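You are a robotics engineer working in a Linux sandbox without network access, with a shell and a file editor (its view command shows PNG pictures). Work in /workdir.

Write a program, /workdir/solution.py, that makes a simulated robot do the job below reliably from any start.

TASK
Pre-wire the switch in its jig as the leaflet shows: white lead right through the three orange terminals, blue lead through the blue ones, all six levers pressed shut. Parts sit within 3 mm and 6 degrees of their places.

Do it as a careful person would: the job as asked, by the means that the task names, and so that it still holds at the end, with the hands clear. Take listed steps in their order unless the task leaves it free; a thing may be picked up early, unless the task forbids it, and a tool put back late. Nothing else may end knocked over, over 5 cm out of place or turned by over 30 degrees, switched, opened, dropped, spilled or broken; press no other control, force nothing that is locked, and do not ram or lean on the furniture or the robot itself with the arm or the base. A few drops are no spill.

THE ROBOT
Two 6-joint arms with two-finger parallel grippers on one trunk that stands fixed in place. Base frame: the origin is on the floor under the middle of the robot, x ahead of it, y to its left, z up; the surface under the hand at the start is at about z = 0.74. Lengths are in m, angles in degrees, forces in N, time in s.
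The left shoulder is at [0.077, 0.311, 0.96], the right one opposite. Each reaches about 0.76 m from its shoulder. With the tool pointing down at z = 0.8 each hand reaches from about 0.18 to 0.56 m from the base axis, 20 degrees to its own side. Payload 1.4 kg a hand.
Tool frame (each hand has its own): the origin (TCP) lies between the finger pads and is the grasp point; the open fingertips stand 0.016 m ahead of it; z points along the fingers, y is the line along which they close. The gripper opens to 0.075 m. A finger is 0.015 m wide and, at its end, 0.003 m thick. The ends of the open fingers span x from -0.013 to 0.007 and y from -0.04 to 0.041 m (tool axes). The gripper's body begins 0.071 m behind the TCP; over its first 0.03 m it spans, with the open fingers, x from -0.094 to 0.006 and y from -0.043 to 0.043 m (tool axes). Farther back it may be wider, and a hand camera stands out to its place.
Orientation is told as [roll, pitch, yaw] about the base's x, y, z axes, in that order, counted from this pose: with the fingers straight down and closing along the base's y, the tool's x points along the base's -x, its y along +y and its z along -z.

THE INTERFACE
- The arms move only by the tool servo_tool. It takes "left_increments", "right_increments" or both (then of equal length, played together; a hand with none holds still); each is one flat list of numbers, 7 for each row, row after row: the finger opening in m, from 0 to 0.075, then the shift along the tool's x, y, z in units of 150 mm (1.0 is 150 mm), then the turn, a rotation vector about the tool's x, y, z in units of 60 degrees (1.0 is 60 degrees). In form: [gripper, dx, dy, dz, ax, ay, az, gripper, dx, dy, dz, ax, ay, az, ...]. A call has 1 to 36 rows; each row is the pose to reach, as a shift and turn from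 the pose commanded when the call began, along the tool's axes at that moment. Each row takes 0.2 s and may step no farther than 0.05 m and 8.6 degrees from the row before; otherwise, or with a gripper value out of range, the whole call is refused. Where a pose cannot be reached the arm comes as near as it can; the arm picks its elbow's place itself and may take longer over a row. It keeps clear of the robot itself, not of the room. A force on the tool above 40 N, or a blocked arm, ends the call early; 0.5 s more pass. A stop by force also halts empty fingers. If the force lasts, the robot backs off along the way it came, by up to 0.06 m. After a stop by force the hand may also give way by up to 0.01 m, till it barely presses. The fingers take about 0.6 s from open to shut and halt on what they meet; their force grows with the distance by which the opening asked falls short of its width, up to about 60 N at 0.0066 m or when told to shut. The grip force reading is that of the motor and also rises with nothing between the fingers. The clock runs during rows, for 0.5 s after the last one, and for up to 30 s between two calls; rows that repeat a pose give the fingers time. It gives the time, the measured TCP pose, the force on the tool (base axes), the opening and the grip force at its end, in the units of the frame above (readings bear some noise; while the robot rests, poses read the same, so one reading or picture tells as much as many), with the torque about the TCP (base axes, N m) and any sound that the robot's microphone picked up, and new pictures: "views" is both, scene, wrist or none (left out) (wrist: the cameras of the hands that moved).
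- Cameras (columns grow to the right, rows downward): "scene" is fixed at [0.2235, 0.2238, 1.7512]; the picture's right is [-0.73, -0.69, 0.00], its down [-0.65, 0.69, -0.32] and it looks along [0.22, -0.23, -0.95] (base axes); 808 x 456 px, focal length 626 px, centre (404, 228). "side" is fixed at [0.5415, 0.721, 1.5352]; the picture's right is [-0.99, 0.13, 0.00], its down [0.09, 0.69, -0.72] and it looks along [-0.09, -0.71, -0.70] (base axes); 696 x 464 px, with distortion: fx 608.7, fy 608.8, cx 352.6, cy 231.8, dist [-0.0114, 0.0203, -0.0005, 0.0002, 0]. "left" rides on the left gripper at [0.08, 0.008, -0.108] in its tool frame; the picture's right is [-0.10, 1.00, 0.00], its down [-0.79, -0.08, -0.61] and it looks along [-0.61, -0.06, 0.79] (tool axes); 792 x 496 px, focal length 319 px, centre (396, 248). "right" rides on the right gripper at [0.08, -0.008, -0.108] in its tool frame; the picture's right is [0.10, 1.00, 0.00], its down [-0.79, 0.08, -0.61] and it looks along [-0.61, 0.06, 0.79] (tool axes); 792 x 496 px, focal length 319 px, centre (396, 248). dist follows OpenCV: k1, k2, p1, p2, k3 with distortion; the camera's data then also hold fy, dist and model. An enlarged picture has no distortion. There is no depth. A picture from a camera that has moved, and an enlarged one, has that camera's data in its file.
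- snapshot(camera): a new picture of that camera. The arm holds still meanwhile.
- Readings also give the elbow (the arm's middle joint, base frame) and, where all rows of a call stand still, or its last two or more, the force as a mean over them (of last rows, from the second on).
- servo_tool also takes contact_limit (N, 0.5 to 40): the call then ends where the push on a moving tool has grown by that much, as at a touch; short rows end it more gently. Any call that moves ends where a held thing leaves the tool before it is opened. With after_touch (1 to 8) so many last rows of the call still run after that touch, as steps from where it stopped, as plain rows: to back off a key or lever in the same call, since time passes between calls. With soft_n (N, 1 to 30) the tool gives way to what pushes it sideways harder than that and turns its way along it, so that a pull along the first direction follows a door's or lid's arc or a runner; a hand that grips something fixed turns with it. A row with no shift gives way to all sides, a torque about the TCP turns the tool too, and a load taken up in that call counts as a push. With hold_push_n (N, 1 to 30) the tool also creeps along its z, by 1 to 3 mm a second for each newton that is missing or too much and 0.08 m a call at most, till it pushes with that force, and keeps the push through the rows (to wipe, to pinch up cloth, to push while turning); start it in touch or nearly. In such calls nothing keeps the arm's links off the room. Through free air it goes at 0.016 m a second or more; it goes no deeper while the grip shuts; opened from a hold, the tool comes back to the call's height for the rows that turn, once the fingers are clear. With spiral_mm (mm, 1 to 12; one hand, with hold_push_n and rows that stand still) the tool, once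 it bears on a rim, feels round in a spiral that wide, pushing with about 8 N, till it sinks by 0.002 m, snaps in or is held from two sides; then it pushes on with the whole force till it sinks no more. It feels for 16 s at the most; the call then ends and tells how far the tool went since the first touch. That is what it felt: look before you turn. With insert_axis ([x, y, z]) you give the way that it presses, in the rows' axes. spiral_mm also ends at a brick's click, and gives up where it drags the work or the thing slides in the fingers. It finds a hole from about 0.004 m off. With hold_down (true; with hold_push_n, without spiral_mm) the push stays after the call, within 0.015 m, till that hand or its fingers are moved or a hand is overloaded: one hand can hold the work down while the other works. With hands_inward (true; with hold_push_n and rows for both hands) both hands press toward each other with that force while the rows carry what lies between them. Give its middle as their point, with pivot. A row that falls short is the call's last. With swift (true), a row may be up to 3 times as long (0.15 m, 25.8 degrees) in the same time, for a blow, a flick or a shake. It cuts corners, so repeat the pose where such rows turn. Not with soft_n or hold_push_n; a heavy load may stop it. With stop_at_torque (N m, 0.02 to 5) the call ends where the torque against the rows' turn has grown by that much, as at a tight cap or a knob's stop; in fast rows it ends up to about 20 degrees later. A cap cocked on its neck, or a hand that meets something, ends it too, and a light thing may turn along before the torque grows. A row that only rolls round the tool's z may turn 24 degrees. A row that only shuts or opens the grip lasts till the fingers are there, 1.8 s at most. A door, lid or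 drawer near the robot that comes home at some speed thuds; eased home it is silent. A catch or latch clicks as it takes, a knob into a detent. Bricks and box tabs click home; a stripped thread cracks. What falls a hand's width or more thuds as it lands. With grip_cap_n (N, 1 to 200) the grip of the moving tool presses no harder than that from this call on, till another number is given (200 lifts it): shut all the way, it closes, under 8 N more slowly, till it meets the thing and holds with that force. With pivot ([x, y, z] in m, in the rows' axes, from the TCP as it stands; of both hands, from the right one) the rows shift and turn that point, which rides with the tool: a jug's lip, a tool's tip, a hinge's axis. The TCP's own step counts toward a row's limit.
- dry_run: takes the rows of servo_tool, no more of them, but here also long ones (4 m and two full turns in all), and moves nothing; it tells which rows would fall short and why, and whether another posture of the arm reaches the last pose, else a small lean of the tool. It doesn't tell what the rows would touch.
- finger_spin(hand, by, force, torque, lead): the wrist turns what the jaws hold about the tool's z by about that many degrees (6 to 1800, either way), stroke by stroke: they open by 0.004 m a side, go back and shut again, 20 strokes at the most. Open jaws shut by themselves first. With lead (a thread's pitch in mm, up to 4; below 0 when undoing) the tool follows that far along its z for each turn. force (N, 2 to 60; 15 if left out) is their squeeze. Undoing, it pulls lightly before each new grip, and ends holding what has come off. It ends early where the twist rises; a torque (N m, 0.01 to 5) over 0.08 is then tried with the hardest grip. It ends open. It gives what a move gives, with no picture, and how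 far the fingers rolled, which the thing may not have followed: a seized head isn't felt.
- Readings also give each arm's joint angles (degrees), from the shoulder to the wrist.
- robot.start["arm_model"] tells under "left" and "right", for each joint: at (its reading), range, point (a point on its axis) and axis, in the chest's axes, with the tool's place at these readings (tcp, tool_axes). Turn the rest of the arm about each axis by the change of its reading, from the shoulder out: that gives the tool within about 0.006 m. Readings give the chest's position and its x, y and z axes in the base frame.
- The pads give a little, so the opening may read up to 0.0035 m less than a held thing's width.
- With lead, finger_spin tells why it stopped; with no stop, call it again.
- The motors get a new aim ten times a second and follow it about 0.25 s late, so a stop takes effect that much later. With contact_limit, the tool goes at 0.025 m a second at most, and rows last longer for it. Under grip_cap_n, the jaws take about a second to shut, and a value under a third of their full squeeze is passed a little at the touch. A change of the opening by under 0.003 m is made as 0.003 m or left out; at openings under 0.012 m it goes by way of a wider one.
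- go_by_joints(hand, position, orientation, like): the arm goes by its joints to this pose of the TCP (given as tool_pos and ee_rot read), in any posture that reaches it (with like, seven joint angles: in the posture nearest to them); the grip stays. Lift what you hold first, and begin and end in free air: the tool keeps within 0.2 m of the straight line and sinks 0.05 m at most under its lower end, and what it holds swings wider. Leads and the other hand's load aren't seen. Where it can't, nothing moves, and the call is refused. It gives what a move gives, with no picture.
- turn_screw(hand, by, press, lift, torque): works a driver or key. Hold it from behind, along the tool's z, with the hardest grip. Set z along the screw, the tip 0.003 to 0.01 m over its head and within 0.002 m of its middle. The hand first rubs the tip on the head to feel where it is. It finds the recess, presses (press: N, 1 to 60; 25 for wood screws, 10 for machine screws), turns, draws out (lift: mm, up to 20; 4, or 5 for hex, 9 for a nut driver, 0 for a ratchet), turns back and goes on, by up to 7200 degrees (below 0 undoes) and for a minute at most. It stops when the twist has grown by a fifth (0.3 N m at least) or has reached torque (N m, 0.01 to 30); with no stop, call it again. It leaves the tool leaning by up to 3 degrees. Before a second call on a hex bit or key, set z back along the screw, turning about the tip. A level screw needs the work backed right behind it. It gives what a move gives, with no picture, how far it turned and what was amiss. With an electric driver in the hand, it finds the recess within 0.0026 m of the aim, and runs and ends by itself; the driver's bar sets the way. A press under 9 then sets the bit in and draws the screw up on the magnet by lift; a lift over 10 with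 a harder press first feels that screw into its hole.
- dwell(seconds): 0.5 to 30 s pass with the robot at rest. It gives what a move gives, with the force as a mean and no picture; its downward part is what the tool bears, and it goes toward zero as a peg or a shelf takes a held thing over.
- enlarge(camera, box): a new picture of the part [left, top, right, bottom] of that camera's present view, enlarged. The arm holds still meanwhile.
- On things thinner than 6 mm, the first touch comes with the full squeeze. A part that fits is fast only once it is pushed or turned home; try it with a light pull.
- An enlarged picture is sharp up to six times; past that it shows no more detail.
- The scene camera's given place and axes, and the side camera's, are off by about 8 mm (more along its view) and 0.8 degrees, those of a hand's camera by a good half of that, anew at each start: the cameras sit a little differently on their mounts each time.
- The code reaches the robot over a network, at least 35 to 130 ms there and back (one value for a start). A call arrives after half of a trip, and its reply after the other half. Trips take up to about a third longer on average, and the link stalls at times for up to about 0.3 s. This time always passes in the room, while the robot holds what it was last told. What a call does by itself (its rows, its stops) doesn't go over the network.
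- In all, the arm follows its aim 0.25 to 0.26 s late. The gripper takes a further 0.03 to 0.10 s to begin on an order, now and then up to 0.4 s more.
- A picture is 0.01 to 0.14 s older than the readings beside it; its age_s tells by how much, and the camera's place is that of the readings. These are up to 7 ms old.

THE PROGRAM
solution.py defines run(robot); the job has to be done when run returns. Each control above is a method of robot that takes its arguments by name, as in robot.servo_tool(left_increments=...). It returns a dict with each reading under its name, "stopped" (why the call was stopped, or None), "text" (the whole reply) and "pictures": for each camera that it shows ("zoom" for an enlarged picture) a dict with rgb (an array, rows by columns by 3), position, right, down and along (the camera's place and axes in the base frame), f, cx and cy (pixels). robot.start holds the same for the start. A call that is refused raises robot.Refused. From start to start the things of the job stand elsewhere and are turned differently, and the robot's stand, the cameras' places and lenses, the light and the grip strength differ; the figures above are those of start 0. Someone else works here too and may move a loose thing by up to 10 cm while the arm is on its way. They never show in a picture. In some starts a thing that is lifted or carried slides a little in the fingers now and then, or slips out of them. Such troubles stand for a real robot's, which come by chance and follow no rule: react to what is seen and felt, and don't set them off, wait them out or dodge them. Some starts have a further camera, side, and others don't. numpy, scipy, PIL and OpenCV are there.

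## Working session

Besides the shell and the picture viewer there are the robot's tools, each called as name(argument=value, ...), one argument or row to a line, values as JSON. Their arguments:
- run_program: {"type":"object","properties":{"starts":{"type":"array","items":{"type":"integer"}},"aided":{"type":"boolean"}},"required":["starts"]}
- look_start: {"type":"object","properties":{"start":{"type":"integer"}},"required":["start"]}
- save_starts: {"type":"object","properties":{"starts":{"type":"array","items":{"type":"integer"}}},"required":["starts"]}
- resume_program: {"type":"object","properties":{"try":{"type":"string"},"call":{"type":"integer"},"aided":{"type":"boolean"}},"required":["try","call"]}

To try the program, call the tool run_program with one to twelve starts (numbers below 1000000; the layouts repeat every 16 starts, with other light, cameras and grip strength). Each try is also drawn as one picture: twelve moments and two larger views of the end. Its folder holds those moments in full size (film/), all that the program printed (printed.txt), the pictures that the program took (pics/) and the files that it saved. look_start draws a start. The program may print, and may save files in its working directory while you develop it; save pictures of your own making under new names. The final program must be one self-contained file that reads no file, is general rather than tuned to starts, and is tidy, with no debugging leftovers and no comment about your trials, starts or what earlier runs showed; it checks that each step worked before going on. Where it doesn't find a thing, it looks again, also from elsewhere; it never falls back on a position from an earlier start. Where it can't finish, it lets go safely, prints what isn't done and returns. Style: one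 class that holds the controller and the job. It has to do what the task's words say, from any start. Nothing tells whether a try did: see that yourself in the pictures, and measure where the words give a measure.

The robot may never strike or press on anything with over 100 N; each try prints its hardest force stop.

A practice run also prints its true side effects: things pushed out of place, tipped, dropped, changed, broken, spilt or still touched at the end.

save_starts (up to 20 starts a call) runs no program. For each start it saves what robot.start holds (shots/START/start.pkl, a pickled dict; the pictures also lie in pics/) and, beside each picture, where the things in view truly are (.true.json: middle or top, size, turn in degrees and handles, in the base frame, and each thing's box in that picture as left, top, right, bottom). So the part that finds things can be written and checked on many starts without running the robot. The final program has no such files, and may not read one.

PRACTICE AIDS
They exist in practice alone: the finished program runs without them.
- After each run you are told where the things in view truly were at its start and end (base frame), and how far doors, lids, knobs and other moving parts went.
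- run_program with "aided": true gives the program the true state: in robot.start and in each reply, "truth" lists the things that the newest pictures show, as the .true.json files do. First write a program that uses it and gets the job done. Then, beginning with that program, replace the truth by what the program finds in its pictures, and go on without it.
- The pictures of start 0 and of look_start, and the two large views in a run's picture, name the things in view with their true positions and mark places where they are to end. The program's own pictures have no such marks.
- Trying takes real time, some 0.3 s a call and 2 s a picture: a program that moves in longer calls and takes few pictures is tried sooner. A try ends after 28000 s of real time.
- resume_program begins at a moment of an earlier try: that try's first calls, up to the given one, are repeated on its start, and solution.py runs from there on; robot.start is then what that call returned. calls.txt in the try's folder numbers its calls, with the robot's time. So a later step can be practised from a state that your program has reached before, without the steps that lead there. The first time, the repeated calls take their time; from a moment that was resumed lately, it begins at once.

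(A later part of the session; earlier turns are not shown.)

```bash
cd /workdir && cat src/c_control.py
```

```text
# ---------------------------------------------------------------- the robot and its job

def sigmas(*values):
    """Standard deviations of a pose from three in mm and three in degrees."""
    return np.array(values, float) * np.repeat([MM, DEG], 3)


def read_pose(reading, hand):
    roll, pitch, yaw = np.array(reading[hand + '_ee_rot']) * DEG
    return pose(reading[hand + '_tool_pos']) @ yawed(yaw) @ pitched(pitch) @ pose(turn=(roll, 0, 0)) @ DOWN


def camera_pose(picture):
    return framed([picture['right'], picture['down'], picture['along']], picture['position'])


def fingertips(point, yaw=0, lean=0):
    """The tool's pose with its tips at point (mm); it leans toward its camera's side."""
    return pose(np.array(point) * MM) @ yawed(yaw * DEG) @ pitched(-lean * DEG) @ DOWN @ pose(-TIP)


def backed(T, distance):
    return T @ pose((0, 0, -distance))


class Mishap(Exception):
    """A step did not go as it should."""


class Wiring:
    def __init__(self, robot):
        self.robot, self.reading = robot, robot.start
        self.frames, self.covariance, self.known = {}, np.zeros((0, 0)), set()
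        self.arms = {hand: self.make_arm(hand) for hand in HANDS}
        self.lenses = {}
        self.shapes = {'jig': jig_model(), 'rack': rack_model(), 'white': lead_model(PALE), 'blue': lead_model(BLUE)}
        self.levers = dict.fromkeys(LEVERS, LEVER_OPEN)
        self.clutter, self.surveyed = None, False
        self.missed = {name: [] for name in LOOSE}
        for camera in (*HANDS, 'scene'):
            picture = robot.start['pictures'][camera]
            T, parent, doubt = camera_pose(picture), None, sigmas(8, 8, 12, .8, .8, .8)
            if camera in HANDS:
                T, parent, doubt = inv(read_pose(robot.start, camera)) @ T, camera, sigmas(4, 4, 4, .35, .35, .35)
            self.enter(camera + ' camera', parent, T, doubt)
            self.lenses[camera] = Record(f=picture['f'], centre=np.array([picture['cx'], picture['cy']]),
                                         size=np.array(picture['rgb'].shape[1::-1]), bench=bench_colour(picture['rgb']))

    def make_arm(self, hand):
        start = self.robot.start
        self.enter(hand + ' stand', None, np.eye(4), sigmas(14, 10, 6, .45, .65, .3))
        self.enter(hand, hand + ' stand', None, OFFSETS)
        chain, chest = start['arm_model'][hand], framed(start['chest axes'], start['chest position'])
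        axes = np.array(chain['axis'])[JOINTS] @ chest[:3, :3].T
        ranges = np.array(chain['range'])[JOINTS] * DEG
        arm = Record(points=carry(chest, chain['point'])[JOINTS], axes=axes / norm(axes, axis=1, keepdims=True),
                     zero=np.array(chain['at'])[JOINTS] * DEG, tool=chest @ framed(chain['tool_axes'], chain['tcp']),
                     limits=ranges + MARGINS, stops=ranges + [2 * DEG, -2 * DEG], offset=np.zeros(6),
                     stand=self.frames[hand + ' stand'], command=read_pose(start, hand), anchored=False, grip=WIDE,
                     lag=np.c_[np.zeros(6), PLAY], lag_doubt=np.tile(np.eye(2) * (0.3 * DEG) ** 2, (6, 1, 1)))
        arm.q, arm.opening = inverse(arm, arm.command, arm.zero), start[hand + '_gripper_width']
        return arm

    # ------------------------------------------------------------ what is where

    def enter(self, name, parent, T, doubt):
        """Starts afresh on the pose of name, given in its parent's frame."""
        if name not in self.frames:
            self.frames[name] = Record(slot=slice(len(self.covariance), len(self.covariance) + 6))
            self.covariance = np.pad(self.covariance, (0, 6))
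        frame = self.frames[name]
        frame.parent, frame.T = parent, T
        self.covariance[frame.slot] = self.covariance[:, frame.slot] = 0
        self.loosen(name, doubt)

    def loosen(self, name, doubt):
        slot = self.frames[name].slot
        self.covariance[slot, slot] += np.diag(doubt ** 2)

    def attach(self, name, parent, doubt):
        """From now on name rides with parent."""
        frame, T = self.frames[name], self.where(name)
        change = np.eye(len(self.covariance))
        change[frame.slot] = adjoint(inv(T)) @ (self.sway(name) - self.sway(parent))
        self.covariance = change @ self.covariance @ change.T
        frame.parent, frame.T = parent, inv(self.where(parent)) @ T
        self.loosen(name, doubt)

    def displace(self, name, step):
        """Name turns out to lie this step from where it was thought to be."""
        frame, change = self.frames[name], np.eye(len(self.covariance))
        change[frame.slot, frame.slot] = adjoint(inv(step))
        frame.T, self.covariance = frame.T @ step, change @ self.covariance @ change.T
        self.loosen(name, sigmas(2, 0, 0, 0, 1, 1))

    def where(self, name):
        if name is None:
            return np.eye(4)
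        if name in HANDS:
            return forward(self.arms[name], self.joints(name))[0]
        return self.where(self.frames[name].parent) @ self.frames[name].T

    def joints(self, hand):
        return self.arms[hand].q + self.arms[hand].offset

    def sway(self, name):
        """How the errors that the filter keeps move name, as twists in the base frame."""
        if name is None:
            return np.zeros((6, len(self.covariance)))
        frame = self.frames[name]
        J = self.sway(frame.parent)
        if name in HANDS:
            J[:, frame.slot] = jacobian(*forward(self.arms[name], self.joints(name))[1:], np.zeros(3))
        else:
            J[:, frame.slot] = adjoint(self.where(name))
        return J

    def shape(self, name):
        if name in HANDS:
            return hand_model(round(self.arms[name].opening / MM, 1))
        return switch_model(tuple(self.levers.values())) if name == 'switch' else self.shapes[name]

    def things(self, but=None):
        return [(self.shape(n), self.where(n)) for n in THINGS if n in self.known and n != but]

    def others(self, name):
        return self.things(name) + [(self.shape(hand), self.where(hand)) for hand in HANDS if hand != name]

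    def load(self, hand):
        return next((name for name in LOOSE if name in self.known and self.frames[name].parent == hand), None)

    def slack(self, name):
        """The covariance of what may have happened to name unnoticed: a slide between the pads, or a shift."""
        frame = self.frames[name]
        if frame.parent in HANDS:
            spread = adjoint(inv(frame.T)) * sigmas(4, .2, 4, .3, 8, .3)
            return spread @ spread.T
        if frame.parent == 'switch':
            return np.diag(sigmas(5, .3, .3, 0, .5, .5) ** 2)
        return np.diag((sigmas(4, 4, 3, 6 * (name == 'switch'), 6, 6) if name in LOOSE else sigmas(3, 3, 3, 1, 1, 1)) ** 2)

    # ------------------------------------------------------------ looking

    def picture(self, camera, about=None, margin=0.015):
        """A new view: the whole, or enlarged round the points about."""
        lens = self.lenses[camera]
        if about is None:
            picture = self.robot.snapshot(camera=camera)['pictures'][camera]
        else:
            plain = Record(T=self.where(camera + ' camera'), f=lens.f, centre=lens.centre)
            pixels = project(plain, about)
            room = np.ptp(pixels, axis=0) + 2 * margin * lens.f / norm(np.mean(about, 0) - plain.T[:3, 3])
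            half = lens.size * np.clip((room / lens.size).max(), 1 / 5, 1) / 2
            middle = np.clip((pixels.min(0) + pixels.max(0)) / 2, half, lens.size - half)
            corners = np.r_[middle - half, middle + half].round().astype(int).tolist()
            picture = self.robot.enlarge(camera=camera, box=corners)['pictures']['zoom']
        lens.bench = bench_colour(picture['rgb'], lens.bench)
        return Record(camera=camera + ' camera', T=self.where(camera + ' camera'), bench=lens.bench, f=picture['f'],
                      centre=np.array([picture['cx'], picture['cy']]) - .5,
                      rgb=cv2.GaussianBlur(picture['rgb'].astype(np.float32), (0, 0), .8))

    def look(self, camera, *names, margin=0.015):
        return self.picture(camera, np.vstack([carry(self.where(n), self.shape(n).points[::5]) for n in names]), margin)

    def doubt(self, camera, name):
        """How the filter's errors show in a camera's fit of name, and the covariance of that fit's error."""
        H = adjoint(inv(self.where(name))) @ (self.sway(name) - self.sway(camera))
        free_lead = name in SIDES and self.frames[name].parent != 'switch'
        sight = np.r_[self.seen_from(name, camera)[:3, 3], 0, 0, 0] * (0.04 if free_lead else 0.006)
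        return H, H @ self.covariance @ H.T + np.diag(FIT_NOISE ** 2) + np.outer(sight, sight)

    def best_fit(self, view, name, starts):
        """Fits name where it is expected and, if that goes poorly, where it may have got to."""
        view.T, T, shape, others = self.where(view.camera), self.where(name), self.shape(name), self.others(name)
        spread = self.doubt(view.camera, name)[1]
        found = max((fit(view, shape, T, others, spread, start) for start in starts), key=lambda f: f.share)
        if found.share < 0.7 and found.outlined:
            spread = spread + self.slack(name)
            wider = fit(view, shape, T, others, spread, guess(view, shape, T, others, spread))
            return wider if wider.share > max(found.share + 0.15, 0.5) else found
        return found

    def update(self, view, name, starts, least):
        """Fits name in the view and, if at least that share of its outline is there, updates the filter."""
        found = self.best_fit(view, name, starts)
        if found.share < least or found.count < 20:
            return False
        miss, slot = twist(inv(self.where(name)) @ found.T), self.frames[name].slot
        if name in LOOSE and miss @ solve(self.doubt(view.camera, name)[1], miss) > 12:
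            self.covariance[slot, slot] += self.slack(name)
        seen, total = inv(view.T) @ found.T, np.zeros(len(self.covariance))
        for _ in range(3):
            H, spread = self.doubt(view.camera, name)
            gain = self.covariance @ H.T @ inv(spread)
            errors = gain @ (twist(self.seen_from(name, view.camera) @ seen) + H @ total) - total
            total += errors
            for key, frame in self.frames.items():
                if key in HANDS:
                    self.arms[key].offset += errors[frame.slot]
                else:
                    frame.T = frame.T @ pose(*errors[frame.slot].reshape(2, 3))
        self.covariance -= gain @ (spread - inv(inv(spread) + found.info)) @ gain.T
        view.T = self.where(view.camera)
        return True

    def measure(self, view, name, starts=(None,), least=0.35):
        """Tells whether the view shows name, and learns from it. A lead's outline leaves open where along it its ends are."""
        if not self.update(view, name, starts, least):
            return False
        step = lengthwise(view, self.shape(name), self.where(name), self.others(name)) if name in SIDES else None
        if step is None:
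            return True
        self.displace(name, step)
        return self.update(view, name, (None,), least)

    def spot(self, view, name, reach=0.04, turn=12):
        """Like measure, for a level thing that may be as far as reach and turn (degrees) from where it is expected."""
        view.T = self.where(view.camera)
        turns = np.arange(-turn, turn + 1, 4) * DEG
        starts = search(view, self.shape(name), self.where(name), reach, turns, CELLS[name], 2)
        return self.measure(view, name, starts, 0.5)

    def seen_from(self, frame, name):
        return inv(self.where(frame)) @ self.where(name)

    # ------------------------------------------------------------ moving

    def note(self, reply):
        for hand, arm in self.arms.items():
            q = inverse(arm, arm.stand.T @ read_pose(reply, hand), arm.q)
            way = np.abs(q - arm.q).sum()
            if way > 0.1 * DEG:
                self.loosen(hand, np.full(6, DRIFT * np.sqrt(way + 0.3)))
            arm.q, arm.opening = q, reply[hand + '_gripper_width'] or SHUT
        self.reading = reply

    def command(self, hand, aims):
        """Sends the poses of these motor angles as rows."""
        arm, rows = self.arms[hand], []
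        last = arm.command
        for aim in np.clip(aims, *arm.stops.T):
            step = twist(inv(arm.stand.T @ last) @ forward(arm, aim)[0])
            parts = int(max(norm(step[:3]) / 0.045, norm(step[3:]) / (8 * DEG))) + 1
            rows += [last @ pose(step[:3] * k / parts, step[3:] * k / parts) for k in range(1, parts + 1)]
            last = rows[-1]
        while rows:
            turns = [apart(arm.command, T)[1] for T in rows[:36]]
            count = next((k for k, turn in enumerate(turns) if turn > 150 * DEG), len(turns))
            batch, rows = rows[:count], rows[count:]
            numbers = [np.r_[arm.grip, twist(inv(arm.command) @ T) / ROW_UNITS] for T in batch]
            reply = self.robot.servo_tool(**{hand + '_increments': np.ravel(numbers).tolist()})
            self.note(reply)
            arm.command = batch[-1]
            if reply['stopped'] or 'out of reach' in reply['text']:
                arm.command, arm.anchored = read_pose(reply, hand), False
                raise Mishap(reply['stopped'] or f'the {hand} hand fell short')

    def anchor(self, hand):
        """Sends the hand to where it stands, so that the pose from which rows count is known exactly."""
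        arm, reading = self.arms[hand], self.reading
        arm.anchored = True
        self.note(self.robot.go_by_joints(hand=hand, position=reading[hand + '_tool_pos'],
                                          orientation=reading[hand + '_ee_rot'], like=reading[hand + '_joint angles']))
        arm.command = read_pose(reading, hand)

    def follow(self, hand, path, free=True):
        """Leads the joints along the path, each motor ahead of its joint by what friction holds it back."""
        arm = self.arms[hand]
        began, path = self.joints(hand), np.array(path)
        ways = np.clip(np.diff(path, axis=0, prepend=[began]) / (0.05 * DEG), -1, 1)
        aims = path - arm.offset + arm.lag[:, 0]
        ahead = aims + ways * arm.lag[:, 1]
        self.command(hand, [*ahead, ahead[-1], ahead[-1], aims[-1]])
        slid = (np.vstack([began, path])[-8:] - path[-1]) * -ways[-1]
        for k in np.nonzero(free & (slid.max(0) > 0.7 * RUN_UP))[0]:
            H, doubt = np.array([1, ways[-1, k]]), arm.lag_doubt[k] + np.eye(2) * (0.1 * DEG) ** 2
            gain = doubt @ H / (H @ doubt @ H + (0.12 * DEG) ** 2)
            arm.lag[k] = np.clip(arm.lag[k] + gain * (path[-1, k] - self.joints(hand)[k]), (-2 * DEG, 0), 2.5 * DEG)
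            arm.lag_doubt[k] = doubt - np.outer(gain, H @ doubt)

    def line(self, hand, goals, pace=0.012, q=None):
        """Joint angles along straight lines from q (or from here) through the goals, pace apart."""
        arm, q, path = self.arms[hand], self.joints(hand) if q is None else q, []
        T = forward(arm, q)[0]
        for goal in goals:
            step = twist(inv(T) @ goal)
            parts = int(max(norm(step[:3]), norm(step[3:]) * 0.2) / pace) + 1
            for k in range(1, parts + 1):
                nearer = inverse(arm, T @ pose(step[:3] * k / parts, step[3:] * k / parts), q)
                q = q if nearer is None or nearer[2] < STRAIGHT else nearer
                path.append(q)
            T = goal
        return path

    def move(self, hand, goal, pace=0.012, free=True):
        self.follow(hand, self.line(hand, [goal], pace), free)

    def stroke(self, hand, start, goal):
        """Goes to start and runs from there to goal. Joints with little to do get a run-up of their own."""
        back = self.line(hand, [start])
        end = self.line(hand, [goal], q=back[-1])[-1]
        way = end - back[-1]
        extra = np.sign(way) * np.minimum(np.abs(way) - RUN_UP, 0)
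        back = back + np.outer(np.linspace(0, 1, len(back) + 1)[1:], extra)
        self.follow(hand, back, False)
        self.follow(hand, np.linspace(back[-1], end, 7)[1:])

    def settle(self, hand, start, goal, frame, within, point=TIP):
        """Repeats a stroke through free air until this point of the hand is within so many mm along the frame's axes."""
        for attempt in range(5):
            miss = (carry(self.where(hand), point) - carry(goal, point)) @ self.where(frame)[:3, :3]
            if norm(miss / MM / within) < 1 + 0.1 * attempt:
                return
            self.stroke(hand, start, goal)

    def push(self, hand, path, forces, point=TIP):
        """Leads the joints along the path with the motors so far beyond it that this point bears on with these forces."""
        arm, aims, last = self.arms[hand], [], path[0]
        for q, force in zip(path, forces):
            T, points, axes = forward(arm, q)
            give = force @ jacobian(points, axes, carry(T, point))[:3] / STIFFNESS
            ways = np.clip((q - last) / (0.05 * DEG) + np.clip(give / (0.5 * DEG), -1, 1), -1, 1)
            aims.append(q - arm.offset + arm.lag[:, 0] + ways * arm.lag[:, 1] + give)
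            last = q
        self.command(hand, aims)

    def path_over(self, hand, goal, height):
        """Joint angles that lead to goal by way of this height."""
        arm, here = self.arms[hand], self.where(hand)
        path = self.line(hand, [raised(here, height - here[2, 3])], 0.02) if here[2, 3] < height else [self.joints(hand)]
        end = posture(arm, goal)
        if end is None:
            raise Mishap(f'the {hand} hand cannot reach where it has to go')
        above = posture(arm, raised(goal, height - goal[2, 3])) if goal[2, 3] < height else None
        for q in (end,) if above is None else (above, end):
            distance, angle = apart(forward(arm, path[-1])[0], forward(arm, q)[0])
            path += list(np.linspace(path[-1], q, int(max(distance / 0.025, angle / (6 * DEG))) + 2)[1:])
        return path

    def travel(self, hand, goal):
        """Goes to goal over everything on the bench; a load is kept low where the way is free."""
        name, path = self.load(hand), self.path_over(hand, goal, LOW_Z)
        if name is None or not all(self.passes(name, forward(self.arms[hand], q)[0]) for q in path):
            path = self.path_over(hand, goal, SAFE_Z)
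        self.follow(hand, path, False)

    def fingers(self, hand, opening, cap=200):
        arm = self.arms[hand]
        rows = [opening, 0, 0, 0, 0, 0, 0] * (2 + int(abs(opening - arm.opening) / 0.02))
        arm.grip = opening
        self.note(self.robot.servo_tool(**{hand + '_increments': rows}, grip_cap_n=cap))
        return arm.opening

    def grip(self, hand):
        """Shuts the fingers, slowly up to the touch so that nothing is jolted, and returns their opening."""
        self.fingers(hand, 0, 2)
        return self.fingers(hand, 0)

    def park(self, hand):
        rest = fingertips((240, 450, 930) if hand == 'left' else (265, -300, 930))
        if apart(self.where(hand), rest)[0] > 0.04:
            self.travel(hand, rest)
        if not self.arms[hand].anchored:
            self.anchor(hand)

    # ------------------------------------------------------------ planning

    def clutter_at(self, points):
        """The distances from these points to any clutter and to the foot of clutter that may be tall."""
        if self.clutter is None:
            return np.ones((2, len(points)))
        cells = ((points[:, :2] - self.clutter.origin) / self.clutter.cell).round().astype(int)
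        index = tuple(np.clip(cells[:, ::-1], 0, np.array(self.clutter.low.shape) - 1).T)
        return self.clutter.low[index], self.clutter.tall[index]

    def clearance(self, T):
        """The least gap between a hand at T and the bench, the clutter on it or the wall beyond the rack."""
        centres = carry(T, HAND_BALLS[:, :3])
        height, (low, tall) = centres[:, 2] - BENCH_Z, self.clutter_at(centres)
        gaps = [height + 0.01, np.hypot(low, np.maximum(height - CLUTTER_HEIGHT, 0)),
                tall * np.cos(LEAFLET_LEAN) + height * np.sin(LEAFLET_LEAN)]
        if 'rack' in self.known:
            gaps.append(centres[:, 1] - min(self.where('rack')[1, 3] - 0.22, -0.41))
        return (gaps - HAND_BALLS[:, 3]).min()

    def passes(self, name, T):
        """Whether a hand at T and the thing in it keep clear of all else."""
        shape, P = self.shape(name), raised(T @ self.frames[name].T, -0.008)
        return (self.clearance(T) > 0.01 and self.clutter_at(carry(P, shape.points))[0].min() > 0.015
                and not collides(shape, P, self.things(name)))

    def strain(self, hand, T):
        """How awkward this pose is for the hand: infinite out of reach, large near obstacles or stretched."""
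        q = posture(self.arms[hand], T)
        if q is None:
            return np.inf
        return (max(0, 0.025 - self.clearance(T)) / 0.01) ** 2 + (max(0, 60 * DEG - q[2]) / (20 * DEG)) ** 2

    def face(self, hand, target, bearing, elevation, distance, avoid=()):
        """Points the hand's camera at target from as near this bearing and elevation (degrees) as it can.

        It keeps away from the other arm, also in the postures in avoid that this will take.
        """
        options, avoid = [], [arm_balls(self.arms[OTHER[hand]], q) for q in (self.joints(OTHER[hand]), *avoid)]
        for turn, rise, more in product((0, 15, -15, 30, -30, 50, -50), (0, 10, -10, 20), (0, 0.04, 0.08, 0.12)):
            eye = self.frames[hand + ' camera'].T[:3, 3] + SIGHT * (distance + more)
            T = pose(target) @ yawed((bearing + turn) * DEG) @ pitched((elevation + rise - 66) * DEG) @ DOWN @ pose(-eye)
            options.append((abs(turn) / 20 + abs(rise) / 10 + more / 0.08, T))
        best = (np.inf, None)
        for cost, T in sorted(options, key=lambda option: option[0]):
            q = posture(self.arms[hand], T) if cost < best[0] and T[2, 3] > BENCH_Z + 0.085 else None
            if q is not None and min(gap_between(arm_balls(self.arms[hand], q), balls) for balls in avoid) > 0.055:
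                best = min(best, (cost + self.strain(hand, T), T), key=lambda option: option[0])
        if best[0] < 10:
            self.travel(hand, best[1])
        return best[0] < 10

    def bearing(self, hand, target):
        """The direction (degrees) from the hand's shoulder to target."""
        return np.arctan2(*(target - self.arms[hand].points[0])[1::-1]) / DEG
```

```bash
cd /workdir && cat src/d_job.py
```

```text
    # ------------------------------------------------------------ finding the things

    def identify(self, view, name, near, reach, height=None):
        """Finds name, turned any way, within reach of the point near: level at this height, or lying anyhow."""
        view.T, shape, others = self.where(view.camera), self.shape(name), self.others(name)
        rise, tilt = (20, 10) if height is None else (.7, .7 if name in SIDES else .2)
        doubt = sigmas(30, 30, rise, 0 if name in SIDES else tilt, tilt, 10)
        level = pose((*near[:2], BENCH_Z + (SEAT if height is None else height)))
        starts = search(view, shape, level, reach, np.arange(0, 360, 4) * DEG, CELLS[name], 2 + 2 * (height is None))
        spread = np.diag(doubt ** 2 + sigmas(0, 0, 8, 2, 2, 0) ** 2)
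        fits = [(fit(view, shape, T, others, spread, T), T) for T in starts + [T @ yawed(np.pi) for T in starts]]
        found, T = max(fits, key=lambda pair: pair[0].share * pair[0].count)
        if found.share > 0.5:
            self.enter(name, None, T, doubt)
            if self.measure(view, name, [found.T], 0.5):
                self.known.add(name)
        return name in self.known

    def in_terminals(self, name):
        """Whether the lead, however deep, is seen to stick in its terminals."""
        view = self.look('scene', 'jig', margin=0.06)
        for depth in (48, 32, 16):
            self.enter(name, 'switch', self.fed(self.home(name), depth), sigmas(3, .5, .5, 0, 1.5, 1.5))
            if self.measure(view, name, least=0.5) and self.inside(name, ENTERED):
                return self.confirm(name) and self.inside(name, ENTERED)
        return False

    def find(self, name, near):
        """Looks for name round the point near, then all over the bench: with the scene camera, then from the hands."""
        self.known.discard(name)
        self.map_clutter()
        if name in SIDES and self.in_terminals(name):
            return self.known.add(name)
        grid = sorted(product((0.36, 0.52), np.arange(-0.36, 0.37, 0.18)), key=lambda spot: norm(spot - near[:2]))
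        for camera in ('scene', *HANDS):
            for spot in [np.r_[spot, BENCH_Z] for spot in (near[:2], *grid)]:
                if camera in HANDS and not self.face(camera, spot, self.bearing(camera, spot), 60, 0.3):
                    continue
                view = self.picture(camera, [spot], 0.17)
                if self.identify(view, name, spot, 0.11, None if name in LOOSE else 0) and self.confirm(name):
                    return
                self.known.discard(name)
            if camera in HANDS:
                self.park(camera)
        raise Mishap(f'the {name} is nowhere to be seen')

    def confirm(self, name):
        """Looks at name aslant from the hands, which also tells how high and how level it lies."""
        middle, sightings = self.where(name)[:3, 3], 0
        for elevation, hand in product((40, 60), HANDS if middle[1] > 0 else HANDS[::-1]):
            bearing = self.bearing(hand, middle)
            if name in SIDES:
                bearing += np.clip((heading(self.where(name)) / DEG - bearing) % 180 - 90, -50, 50)
            if sightings < 2 and self.face(hand, middle, bearing, elevation, 0.24):
                sightings += self.measure(self.look(hand, name, margin=0.04), name, least=0.5)
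                self.park(hand)
        return sightings > 0

    def map_clutter(self):
        """Notes how far each spot of the bench is from things that are no part of this job."""
        view, cell = self.picture('scene'), 4 * MM
        grid, odds = overhead(view, np.array([0.54, 0.04, BENCH_Z]), (65, 115), cell)
        ours = np.isfinite(cast(self.others(None), view.T[:3, 3], grid.reshape(-1, 3))[0]).reshape(grid.shape[:2])
        taken = (odds[..., BENCH] + odds[..., DARK] < 0.25) & ~binary_dilation(ours, iterations=4)
        taken = binary_opening(taken, np.ones((2, 2)))
        taken |= binary_closing(taken, iterations=3)
        unseen = odds.max(-1) < 0.2
        self.clutter = Record(origin=grid[0, 0, :2], cell=cell, low=distance_transform_edt(~(taken | unseen)) * cell,
                              tall=(distance_transform_edt(~taken) - distance_transform_edt(taken)) * cell)

    def survey(self):
        """Finds the things where they should lie at first, and learns how the cameras and arms really stand."""
        for hand in HANDS:
            self.fingers(hand, WIDE)
            self.measure(self.look(hand, hand, margin=0.012), hand)
        view = self.picture('scene')
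        for name in ('jig', 'rack', 'switch'):
            for T in search(view, self.shape(name), pose(MIDDLE), (0.2, 0.42), np.arange(0, 360, 10) * DEG):
                if name not in self.known:
                    self.identify(self.picture('scene', carry(T, self.shape(name).points), 0.06), name, T[:3, 3], 0.06, 0)
        for name in ('jig', 'rack'):
            if name not in self.known:
                self.find(name, MIDDLE)
        view = self.look('scene', 'rack', margin=0.03)
        for name in SIDES:
            self.identify(view, name, self.where('rack')[:3, 3], 0.035, NOTCH)
        for hand in HANDS:
            jig = self.where('jig')[:3, 3]
            if self.face(hand, jig, self.bearing(hand, jig), 55, 0.28):
                self.spot(self.look(hand, 'jig', margin=0.05), 'jig', 0.05)
                self.park(hand)
        self.surveyed = True

    def take_stock(self):
        """Empties and parks the hands and makes sure of where each thing is."""
        self.clear_hands()
        if not self.surveyed:
            self.survey()
        for name in LOOSE:
            view = self.look('scene', name, margin=0.03) if name in self.known else None
            if view is None or not self.measure(view, name, least=0.5):
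                self.find(name, self.where(name if name in self.frames else 'rack' if name in SIDES else 'jig')[:3, 3])
            elif name == 'switch':
                self.read_levers(view)
            if name in SIDES and self.frames[name].parent != 'switch' and self.inside(name, ENTERED):
                self.attach(name, 'switch', np.zeros(6))
        self.map_clutter()

    # ------------------------------------------------------------ picking and placing

    def grasps(self, name, final):
        """(cost, the tool's pose in the thing's frame) for each way to hold it; final ones serve for the job itself."""
        if name == 'switch':
            return [(lean / 20 + (yaw % 180) / 300, fingertips((0, 0, 13), yaw, lean))
                    for yaw in (0, 90, 180, 270) for lean in (0, 15, 30)]
        ways = product((33, 43), [180], [0]) if final else product((33, 45, 18, 3, -20), (0, 180), (0, 20))
        return [(abs(hold - 33) / 20 + lean / 10 + abs(roll) / 8, pose(turn=(roll * DEG, 0, 0)) @ fingertips((hold, 0, -4), yaw, lean))
                for hold, yaw, lean in ways for roll in (0, -15, 15)]

    def effort(self, hand, name, T):
        """How awkward it is to open or shut the fingers on name with the hand at T; infinite if it cannot be done."""
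        cost = self.strain(hand, T)
        if cost == np.inf or posture(self.arms[hand], raised(T, 0.05)) is None:
            return np.inf
        openings = np.linspace(*JAWS[name], 3) / MM
        return cost + CRAMPED * any(collides(hand_model(round(gap)), backed(T, 0.004), self.things(name)) for gap in openings)

    def destination(self, hand, name, grasp, goals, limit=np.inf):
        """The cost and the easiest of the (cost, pose) goals for name held so, if one is under the limit."""
        best = (limit, None)
        for extra, goal in goals:
            if extra < best[0]:
                best = min(best, (extra + self.effort(hand, name, goal @ grasp), goal), key=lambda option: option[0])
        return best

    def plan(self, name, start, goals, final):
        """The easiest hand and grasp to take name from start to one of the goals."""
        best = Record(cost=np.inf, goals=goals, final=final)
        for (cost, grasp), hand in product(sorted(self.grasps(name, final), key=lambda option: option[0]), HANDS):
            cost += 2 * sum(apart(grasp, missed)[0] < 0.005 for missed in self.missed[name])
            cost += self.effort(hand, name, start @ grasp) if cost < best.cost else 0
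            if cost < best.cost:
                extra, goal = self.destination(hand, name, grasp, goals, best.cost - cost)
                if goal is not None:
                    best.cost, best.hand, best.grasp = cost + extra, hand, grasp
        return best

    def laybys(self, name, goals):
        """(cost, pose) of places on the bare bench in front of the jig from which name can be brought to a goal."""
        taken = np.vstack([carry(T, shape.points) for shape, T in self.things(name)])
        spots = np.array([(x, y, BENCH_Z + REST[name]) for x in (0.36, 0.32) for y in np.arange(-0.2, 0.21, 0.04)])
        room = np.minimum(norm(spots[:, None, :2] - taken[:, :2], axis=2).min(1), self.clutter_at(spots)[0])
        chosen = spots[np.argsort(np.abs(spots[:, 1]) - spots[:, 0] - 10 * np.minimum(room, 0.075))[:2]]
        poses = [pose(spot) @ yawed(yaw * DEG) for spot in chosen for yaw in range(0, 360, 45)]
        return sorted([(DETOUR + self.plan(name, T, goals, True).cost, T) for T in poses], key=lambda option: option[0])

    def route(self, name):
        """A plan straight to the thing's place or, where that is too awkward, to a spot from which it is easy."""
        start, goals = self.where(name), self.places(name)
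        plan = self.plan(name, start, goals, True)
        if plan.cost > DETOUR and self.frames[name].parent != 'switch':
            plan = min(plan, self.plan(name, start, self.laybys(name, goals), False), key=lambda option: option.cost)
        if plan.cost == np.inf:
            raise Mishap(f'the {name} is out of reach')
        return plan

    def choose(self, name, hand, goals, limit=np.inf):
        """The easiest of the goals for name as it now lies in the hand."""
        goal = self.destination(hand, name, inv(self.frames[name].T), goals, limit)[1]
        if goal is None:
            raise Mishap(f'the {name} lies badly in the fingers')
        return goal

    def pick(self, name, hand, grasp):
        """Shuts the fingers on name, after two looks at it on the way down."""
        self.park(OTHER[hand])
        self.fingers(hand, JAWS[name][1])
        hovers = [backed(self.where(name) @ grasp, distance) for distance in (0.09, 0.07, 0.055, 0.04)]
        self.travel(hand, next((T for T in hovers if posture(self.arms[hand], T) is not None), raised(self.where(name) @ grasp, 0.05)))
        self.loosen(name, sigmas(4, 0, 0, 0, 0, 0) if self.frames[name].parent == 'switch' else sigmas(4, 4, 0, 0, 0, 4))
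        if not self.spot(self.look(hand, name, margin=0.03), name, 0.02):
            raise Mishap(f'the {name} is not where it was')
        self.move(hand, backed(self.where(name) @ grasp, 0.04))
        if not self.measure(self.look(hand, name), name, least=0.5):
            raise Mishap(f'the {name} is not where it was')
        self.move(hand, self.where(name) @ grasp, 0.006)
        if apart(self.where(hand), self.where(name) @ grasp)[0] > 0.009 or self.grip(hand) < JAWS[name][0]:
            self.missed[name].append(grasp)
            self.known.discard(name)
            raise Mishap(f'the fingers got no hold of the {name}')
        self.attach(name, hand, sigmas(1.5, 1.5, 1, 2, 2, 2))
        if name in SIDES:
            self.square_lead(name, hand)

    def square_lead(self, name, hand):
        """The pads have pushed the lead into the plane between them."""
        T = self.frames[name].T
        along = T[:3, 0] * [1, 0, 1] / norm(T[[0, 2], 0])
        across = np.array([0, np.sign(T[1, 1]), 0])
        self.enter(name, hand, framed([along, across, np.cross(along, across)], T[:3, 3] * [1, 0, 1]), sigmas(2, .5, 2, 0, 2, .7))

    def lift(self, name, hand):
        self.move(hand, raised(self.where(hand), 0.04))
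        if self.arms[hand].opening < JAWS[name][0]:
            raise Mishap(f'the {name} has slipped out')
        if name == 'switch':
            self.measure(self.look(hand, name), name)

    def put(self, name, hand, goals):
        """Sets name down at the easiest of the goals and lets go."""
        goal = inv(self.where('jig')) @ self.choose(name, hand, goals)

        def over(height):
            return raised(self.where('jig') @ goal, height) @ inv(self.frames[name].T)

        self.travel(hand, over(0.04))
        if name == 'switch':
            for height in (0.04, 0.018):
                self.move(hand, over(height), 0.005)
                view = self.look(hand, name, 'jig')
                self.measure(view, 'jig')
                self.loosen(name, sigmas(1, 1, 1, 2, 2, 2))
                self.measure(view, name)
            self.settle(hand, over(0.04), over(0.018), 'jig', (1.3, 1.3, 4))
        self.move(hand, over(-0.003), 0.005, False)
        self.attach(name, 'jig', sigmas(1, 1, 1, 1, 1, 1))
        if name in SIDES:
            self.enter(name, 'jig', goal, sigmas(5, 5, .7, 0, .7, 5))
        self.fingers(hand, JAWS[name][1])
        self.move(hand, backed(self.where(hand), 0.07))
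        view = self.look(hand, name, 'jig')
        self.measure(view, 'jig')
        if not self.measure(view, name, least=0.5):
            raise Mishap(f'the {name} is not where it was put')

    def release(self, name, hand):
        """Lets go of a lead that is far enough in the terminals to stay there."""
        self.attach(name, 'switch', sigmas(1, .5, .5, 0, 1, 1))
        self.move(hand, self.where(hand), free=False)
        self.fingers(hand, 0.014)
        self.move(hand, backed(self.where(hand), 0.04))

    def clear_hands(self):
        """Puts down what a hand still holds, and parks both."""
        for hand in sorted(HANDS, key=lambda hand: self.load(hand) is not None):
            name = self.load(hand)
            if name and self.fingers(hand, 0) < JAWS[name][0]:
                self.attach(name, None, np.zeros(6))
                self.known.discard(name)
            elif name in SIDES and self.inside(name, 25):
                self.release(name, hand)
            elif name:
                if name in SIDES and self.inside(name, -3):
                    self.move(hand, self.where(name) @ pose((0.035, 0, 0)) @ inv(self.frames[name].T), 0.005, False)
                self.put(name, hand, self.laybys(name, self.places(name)))
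            if self.arms[hand].grip == 0:
                self.fingers(hand, np.clip(self.arms[hand].opening + 0.005, 0.015, WIDE))
            self.park(hand)

    # ------------------------------------------------------------ the switch and the leads

    def home(self, name, roll=0):
        """The lead's place in the switch's frame."""
        return pose(np.array(HOME) * [1, SIDES[name], 1] * MM, (roll * DEG, 0, 0))

    def fed(self, home, depth, beside=0, above=0):
        """A lead's pose in the switch's frame on its way to home."""
        return pose(np.array([STROKE - depth, beside, above]) * MM) @ home

    def places(self, name):
        """(cost, pose) of the ways in which name may end."""
        if name == 'switch':
            return [(0, self.where('jig') @ pose((0, 0, SEAT)))]
        return [(roll / 15, self.where('switch') @ self.home(name, roll)) for roll in (0, 10, 20, 30)]

    def seated(self):
        miss = twist(pose((0, 0, -SEAT)) @ self.seen_from('jig', 'switch'))
        return (np.abs(miss) < sigmas(5, 5, 3, 4, 4, 9)).all()

    def tip(self, name):
        """Where the lead's tip is (mm): how deep in the terminals, and how far beside and above their axis."""
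        x, y, z = carry(inv(self.home(name)) @ self.seen_from('switch', name), (-58 * MM, 0, 0)) / MM
        return np.array([STROKE - 58 - x, y, z])

    def inside(self, name, depth):
        return depth < self.tip(name)[0] < STROKE + 8 and norm(self.tip(name)[1:]) < 4

    def clamped(self, name):
        return not all(self.levers[SIDES[name], x] for x in BLOCKS)

    def threaded(self, name):
        return self.frames[name].parent == 'switch' and self.inside(name, THROUGH - GIVE * self.clamped(name))

    def seat_switch(self):
        plan = self.route('switch')
        self.pick('switch', plan.hand, plan.grasp)
        self.lift('switch', plan.hand)
        self.put('switch', plan.hand, self.places('switch') if plan.final else plan.goals)

    def feeding(self, name, home, depth, beside=0, above=0):
        """The hand's pose with the tip of its lead this deep in the terminals and this far off their axis (mm)."""
        return self.where('switch') @ self.fed(home, depth, beside, above) @ inv(self.frames[name].T)

    def watch(self, name, hand, home, viewpoints=(None, *VIEWPOINTS)):
        """Measures the hand against the jig with its own camera, and the lead from the side with the other's."""
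        self.measure(self.look(hand, 'jig'), 'jig')
        mouth, bearing = carry(self.where('switch'), home[:3, 3]), heading(self.where('switch')) / DEG
        sweep = self.line(hand, [self.feeding(name, home, depth) for depth in (-30, STROKE + 20)], 0.03)
        for point in viewpoints:
            if point is None or self.face(OTHER[hand], mouth, bearing + point[0], point[1], 0.3, sweep):
                view = self.look(OTHER[hand], 'jig', name, margin=0.01)
                if all([self.measure(view, thing) for thing in ('jig', 'switch', name)]):
                    return True
        return False

    def line_up(self, name, hand, home, aim):
        """Brings the lead's tip before the first mouth."""
        for attempt in range(6):
            self.stroke(hand, self.feeding(name, home, -26, *aim), self.feeding(name, home, -2.5, *aim))
            if self.watch(name, hand, home) and norm(self.tip(name)[1:] - aim) < 0.9 + 0.2 * attempt:
                return
        raise Mishap(f'the {name} lead does not come in line')

    def feed(self, name, hand, home, aim):
        """Pushes the lead on, terminal by terminal. Where it catches, draws it back a little and returns False."""
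        for depth in (12, 30, 46, 62):
            if depth > self.tip(name)[0] + 4:
                self.move(hand, self.feeding(name, home, depth, *aim), 0.005, False)
                self.loosen(name, sigmas(1, .5, .5, 0, 1, 1))
                self.loosen('switch', sigmas(1, .3, .3, .3, .3, .3))
                self.watch(name, hand, home, [None] if depth > 30 else [None, *VIEWPOINTS])
                if not self.inside(name, min(depth - 5, THROUGH + 1)):
                    self.move(hand, self.feeding(name, home, self.tip(name)[0] - 11, *aim), 0.005, False)
                    return False
        return True

    def thread(self, name):
        if self.clamped(name):
            raise Mishap(f'a shut lever bars the way of the {name} lead')
        begun, plan = self.frames[name].parent == 'switch', self.route(name)
        hand = plan.hand
        self.pick(name, hand, plan.grasp)
        if not begun:
            self.lift(name, hand)
        if not plan.final:
            return self.put(name, hand, plan.goals)
        home = inv(self.where('switch')) @ self.choose(name, hand, self.places(name))
        if not begun:
            self.travel(hand, self.feeding(name, home, -30, above=22))
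        if not (self.watch(name, hand, home, VIEWPOINTS) or begun):
            raise Mishap(f'the {name} lead cannot be seen in the hand')
        home = inv(self.where('switch')) @ self.choose(name, hand, self.places(name), CRAMPED)
        for aim in AIMS:
            if not self.inside(name, ENTERED):
                self.line_up(name, hand, home, aim)
            if self.feed(name, hand, home, aim):
                self.release(name, hand)
                view = self.look(OTHER[hand], 'jig', name, margin=0.005)
                for thing in ('jig', 'switch', name):
                    self.measure(view, thing)
                return
        raise Mishap(f'the {name} lead keeps catching')

    # ------------------------------------------------------------ the levers

    def pinch(self, lever, lean, turned=0, away=0):
        """The tool's pose that holds the lever by its edges, turned so many degrees toward shut, or so many mm away."""
        point = on_lever(*lever, LEVER_OPEN - turned, (0, 14.7, 0)) + away * np.array([0, -.5, .87])
        return self.where('switch') @ fingertips(point, 90, lean - lever[0] * turned) @ pose(TIP - PINCH)

    def plan_levers(self, side):
        """The hand, its first lean and its turn (degrees) that best take this side's levers past their dead centre."""
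        options = []
        for hand, least, turn in product(HANDS, range(4, 32, 2), (40, 38, 36)):
            lean = least + turn * (side > 0)
            poses = [self.pinch((side, x), lean, turned) for x in BLOCKS[::2] for turned in (0, turn)]
            cost = (40 - turn) / 3 + (max(least + turn - 50, 0) / 8) ** 2
            options.append((cost + max(self.strain(hand, T) for T in poses), hand, lean, turn))
        if min(options)[0] == np.inf:
            raise Mishap('the levers are out of reach')
        return min(options)[1:]

    def read_levers(self, view):
        """Notes of each lever whether the view shows it open or shut, where it tells."""
        eye, T, others = view.T[:3, 3], self.where('switch'), self.others('switch')
        for lever in LEVERS:
            blade, paint = box((-3, 0, 3), np.arange(6, 17), [0]), ORANGE if lever[0] > 0 else BLUE
            points = carry(T, np.vstack([on_lever(*lever, angle, blade) for angle in (0, LEVER_OPEN)]) * MM)
            shapes = [switch_model(tuple({**self.levers, lever: angle}.values())) for angle in (0, LEVER_OPEN)]
            if_shut, if_open = (cast([(shape, T), *others], eye, points)[1] == paint for shape in shapes)
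            rgb = sample(view, project(view, points)[None])[0]
            hues, shown = np.diff(np.log(rgb + 4)), paint_odds(view, rgb)[:, paint] > 0.5
            if (if_shut & if_open).any():
                shown |= norm(hues - np.median(hues[if_shut & if_open], 0), axis=1) < 0.25
            votes = (shown == if_shut)[if_shut != if_open]
            if len(votes) > 5 and not 0.5 < votes.mean() < 0.75:
                self.levers[lever] = 0 if votes.mean() > 0.5 else LEVER_OPEN

    def review(self, hand):
        """Looks at the switch in its jig, at its levers and at the leads in it."""
        view = self.look(hand, 'jig', margin=0.02)
        self.measure(view, 'jig')
        self.loosen('switch', sigmas(1, 1, .2, .2, .2, 1))
        if not self.measure(view, 'switch', least=0.5):
            raise Mishap('the switch is not where it was')
        self.read_levers(view)
        for name in SIDES:
            if self.frames[name].parent == 'switch':
                self.loosen(name, sigmas(1, 0, 0, 0, 0, 0))
                if not self.measure(view, name):
                    raise Mishap(f'the {name} lead is not where it was')

    def take_lever(self, hand, lever, lean):
        """Pinches the lever by its edges, and tells whether it is held."""
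        def line_up():
            self.settle(hand, self.pinch(lever, lean, away=35), self.pinch(lever, lean, away=13), 'switch', (1, 2, 2))

        line_up()
        view = self.look(hand, 'jig')
        self.measure(view, 'jig')
        self.measure(view, 'switch')
        line_up()
        self.move(hand, self.pinch(lever, lean), 0.004, False)
        return apart(self.where(hand), self.pinch(lever, lean))[0] < 0.004 and 0.008 < self.grip(hand) < 0.012

    def press(self, hand, lever, lean, turn):
        """Turns the pinched lever, bearing down on it, past its dead centre, from where it snaps shut."""
        error = inv(self.pinch(lever, lean)) @ self.where(hand)
        arc = self.line(hand, [self.pinch(lever, lean, turned) @ error for turned in np.linspace(0, turn, 25)])
        easing = np.interp(np.linspace(0, turn, len(arc)), (22, 34, 40), (1, .45, .3))
        shares = [.25, .5, .75, 1, 1, *easing, .25, .15, .04, .04]
        force = self.where('switch')[:3, :3] @ (HOLD_DOWN * [1, lever[0], 1])
        self.push(hand, arc[:1] * 5 + arc + arc[-1:] * 4, np.outer(shares, force))
        self.levers[lever] = 0

    def shut_levers(self, name):
        side = SIDES[name]
        hand, lean, turn = self.plan_levers(side)
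        self.park(OTHER[hand])
        self.fingers(hand, 0.015)
        vantage = self.pinch((side, 0), lean - turn * (side > 0) + 6, away=50)
        self.travel(hand, vantage)
        self.review(hand)
        for _ in range(5):
            remaining = [(side, x) for x in BLOCKS if self.levers[side, x]]
            if not (remaining and self.seated() and self.threaded(name)):
                return
            held = self.take_lever(hand, remaining[-1], lean)
            if held:
                self.press(hand, remaining[-1], lean, turn)
            self.fingers(hand, 0.015)
            self.move(hand, self.pinch(remaining[-1], lean, turn * held, 35), free=False)
            self.move(hand, vantage)
            self.review(hand)

    # ------------------------------------------------------------ the whole job

    def undone(self):
        """(words, action) for each step of the leaflet that is not done, in their order."""
        steps = [] if 'switch' in self.known and self.seated() else [('seat the switch in the jig', self.seat_switch)]
        for name, side in SIDES.items():
            if not (self.known >= {'switch', name} and self.threaded(name)):
                steps.append((f'thread the {name} lead', partial(self.thread, name)))
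            if any(self.levers[side, x] for x in BLOCKS):
                steps.append((f'shut the levers on the {name} lead', partial(self.shut_levers, name)))
        return steps

    def attempt(self, action):
        try:
            action()
        except (Mishap, self.robot.Refused) as mishap:
            print('Mishap:', mishap)
            return False
        return True

    def work(self):
        """Goes through the leaflet; after each step or mishap it takes stock and goes on from what it finds."""
        for _ in range(ROUNDS):
            if self.attempt(self.take_stock):
                if not self.undone():
                    return
                self.attempt(self.undone()[0][1])
        if not self.attempt(self.clear_hands):
            for hand in HANDS:
                self.attempt(partial(self.fingers, hand, WIDE))
                self.attempt(partial(self.park, hand))
        for words, _ in self.undone():
            print('Not done:', words)


def run(robot):
    Wiring(robot).work()
```

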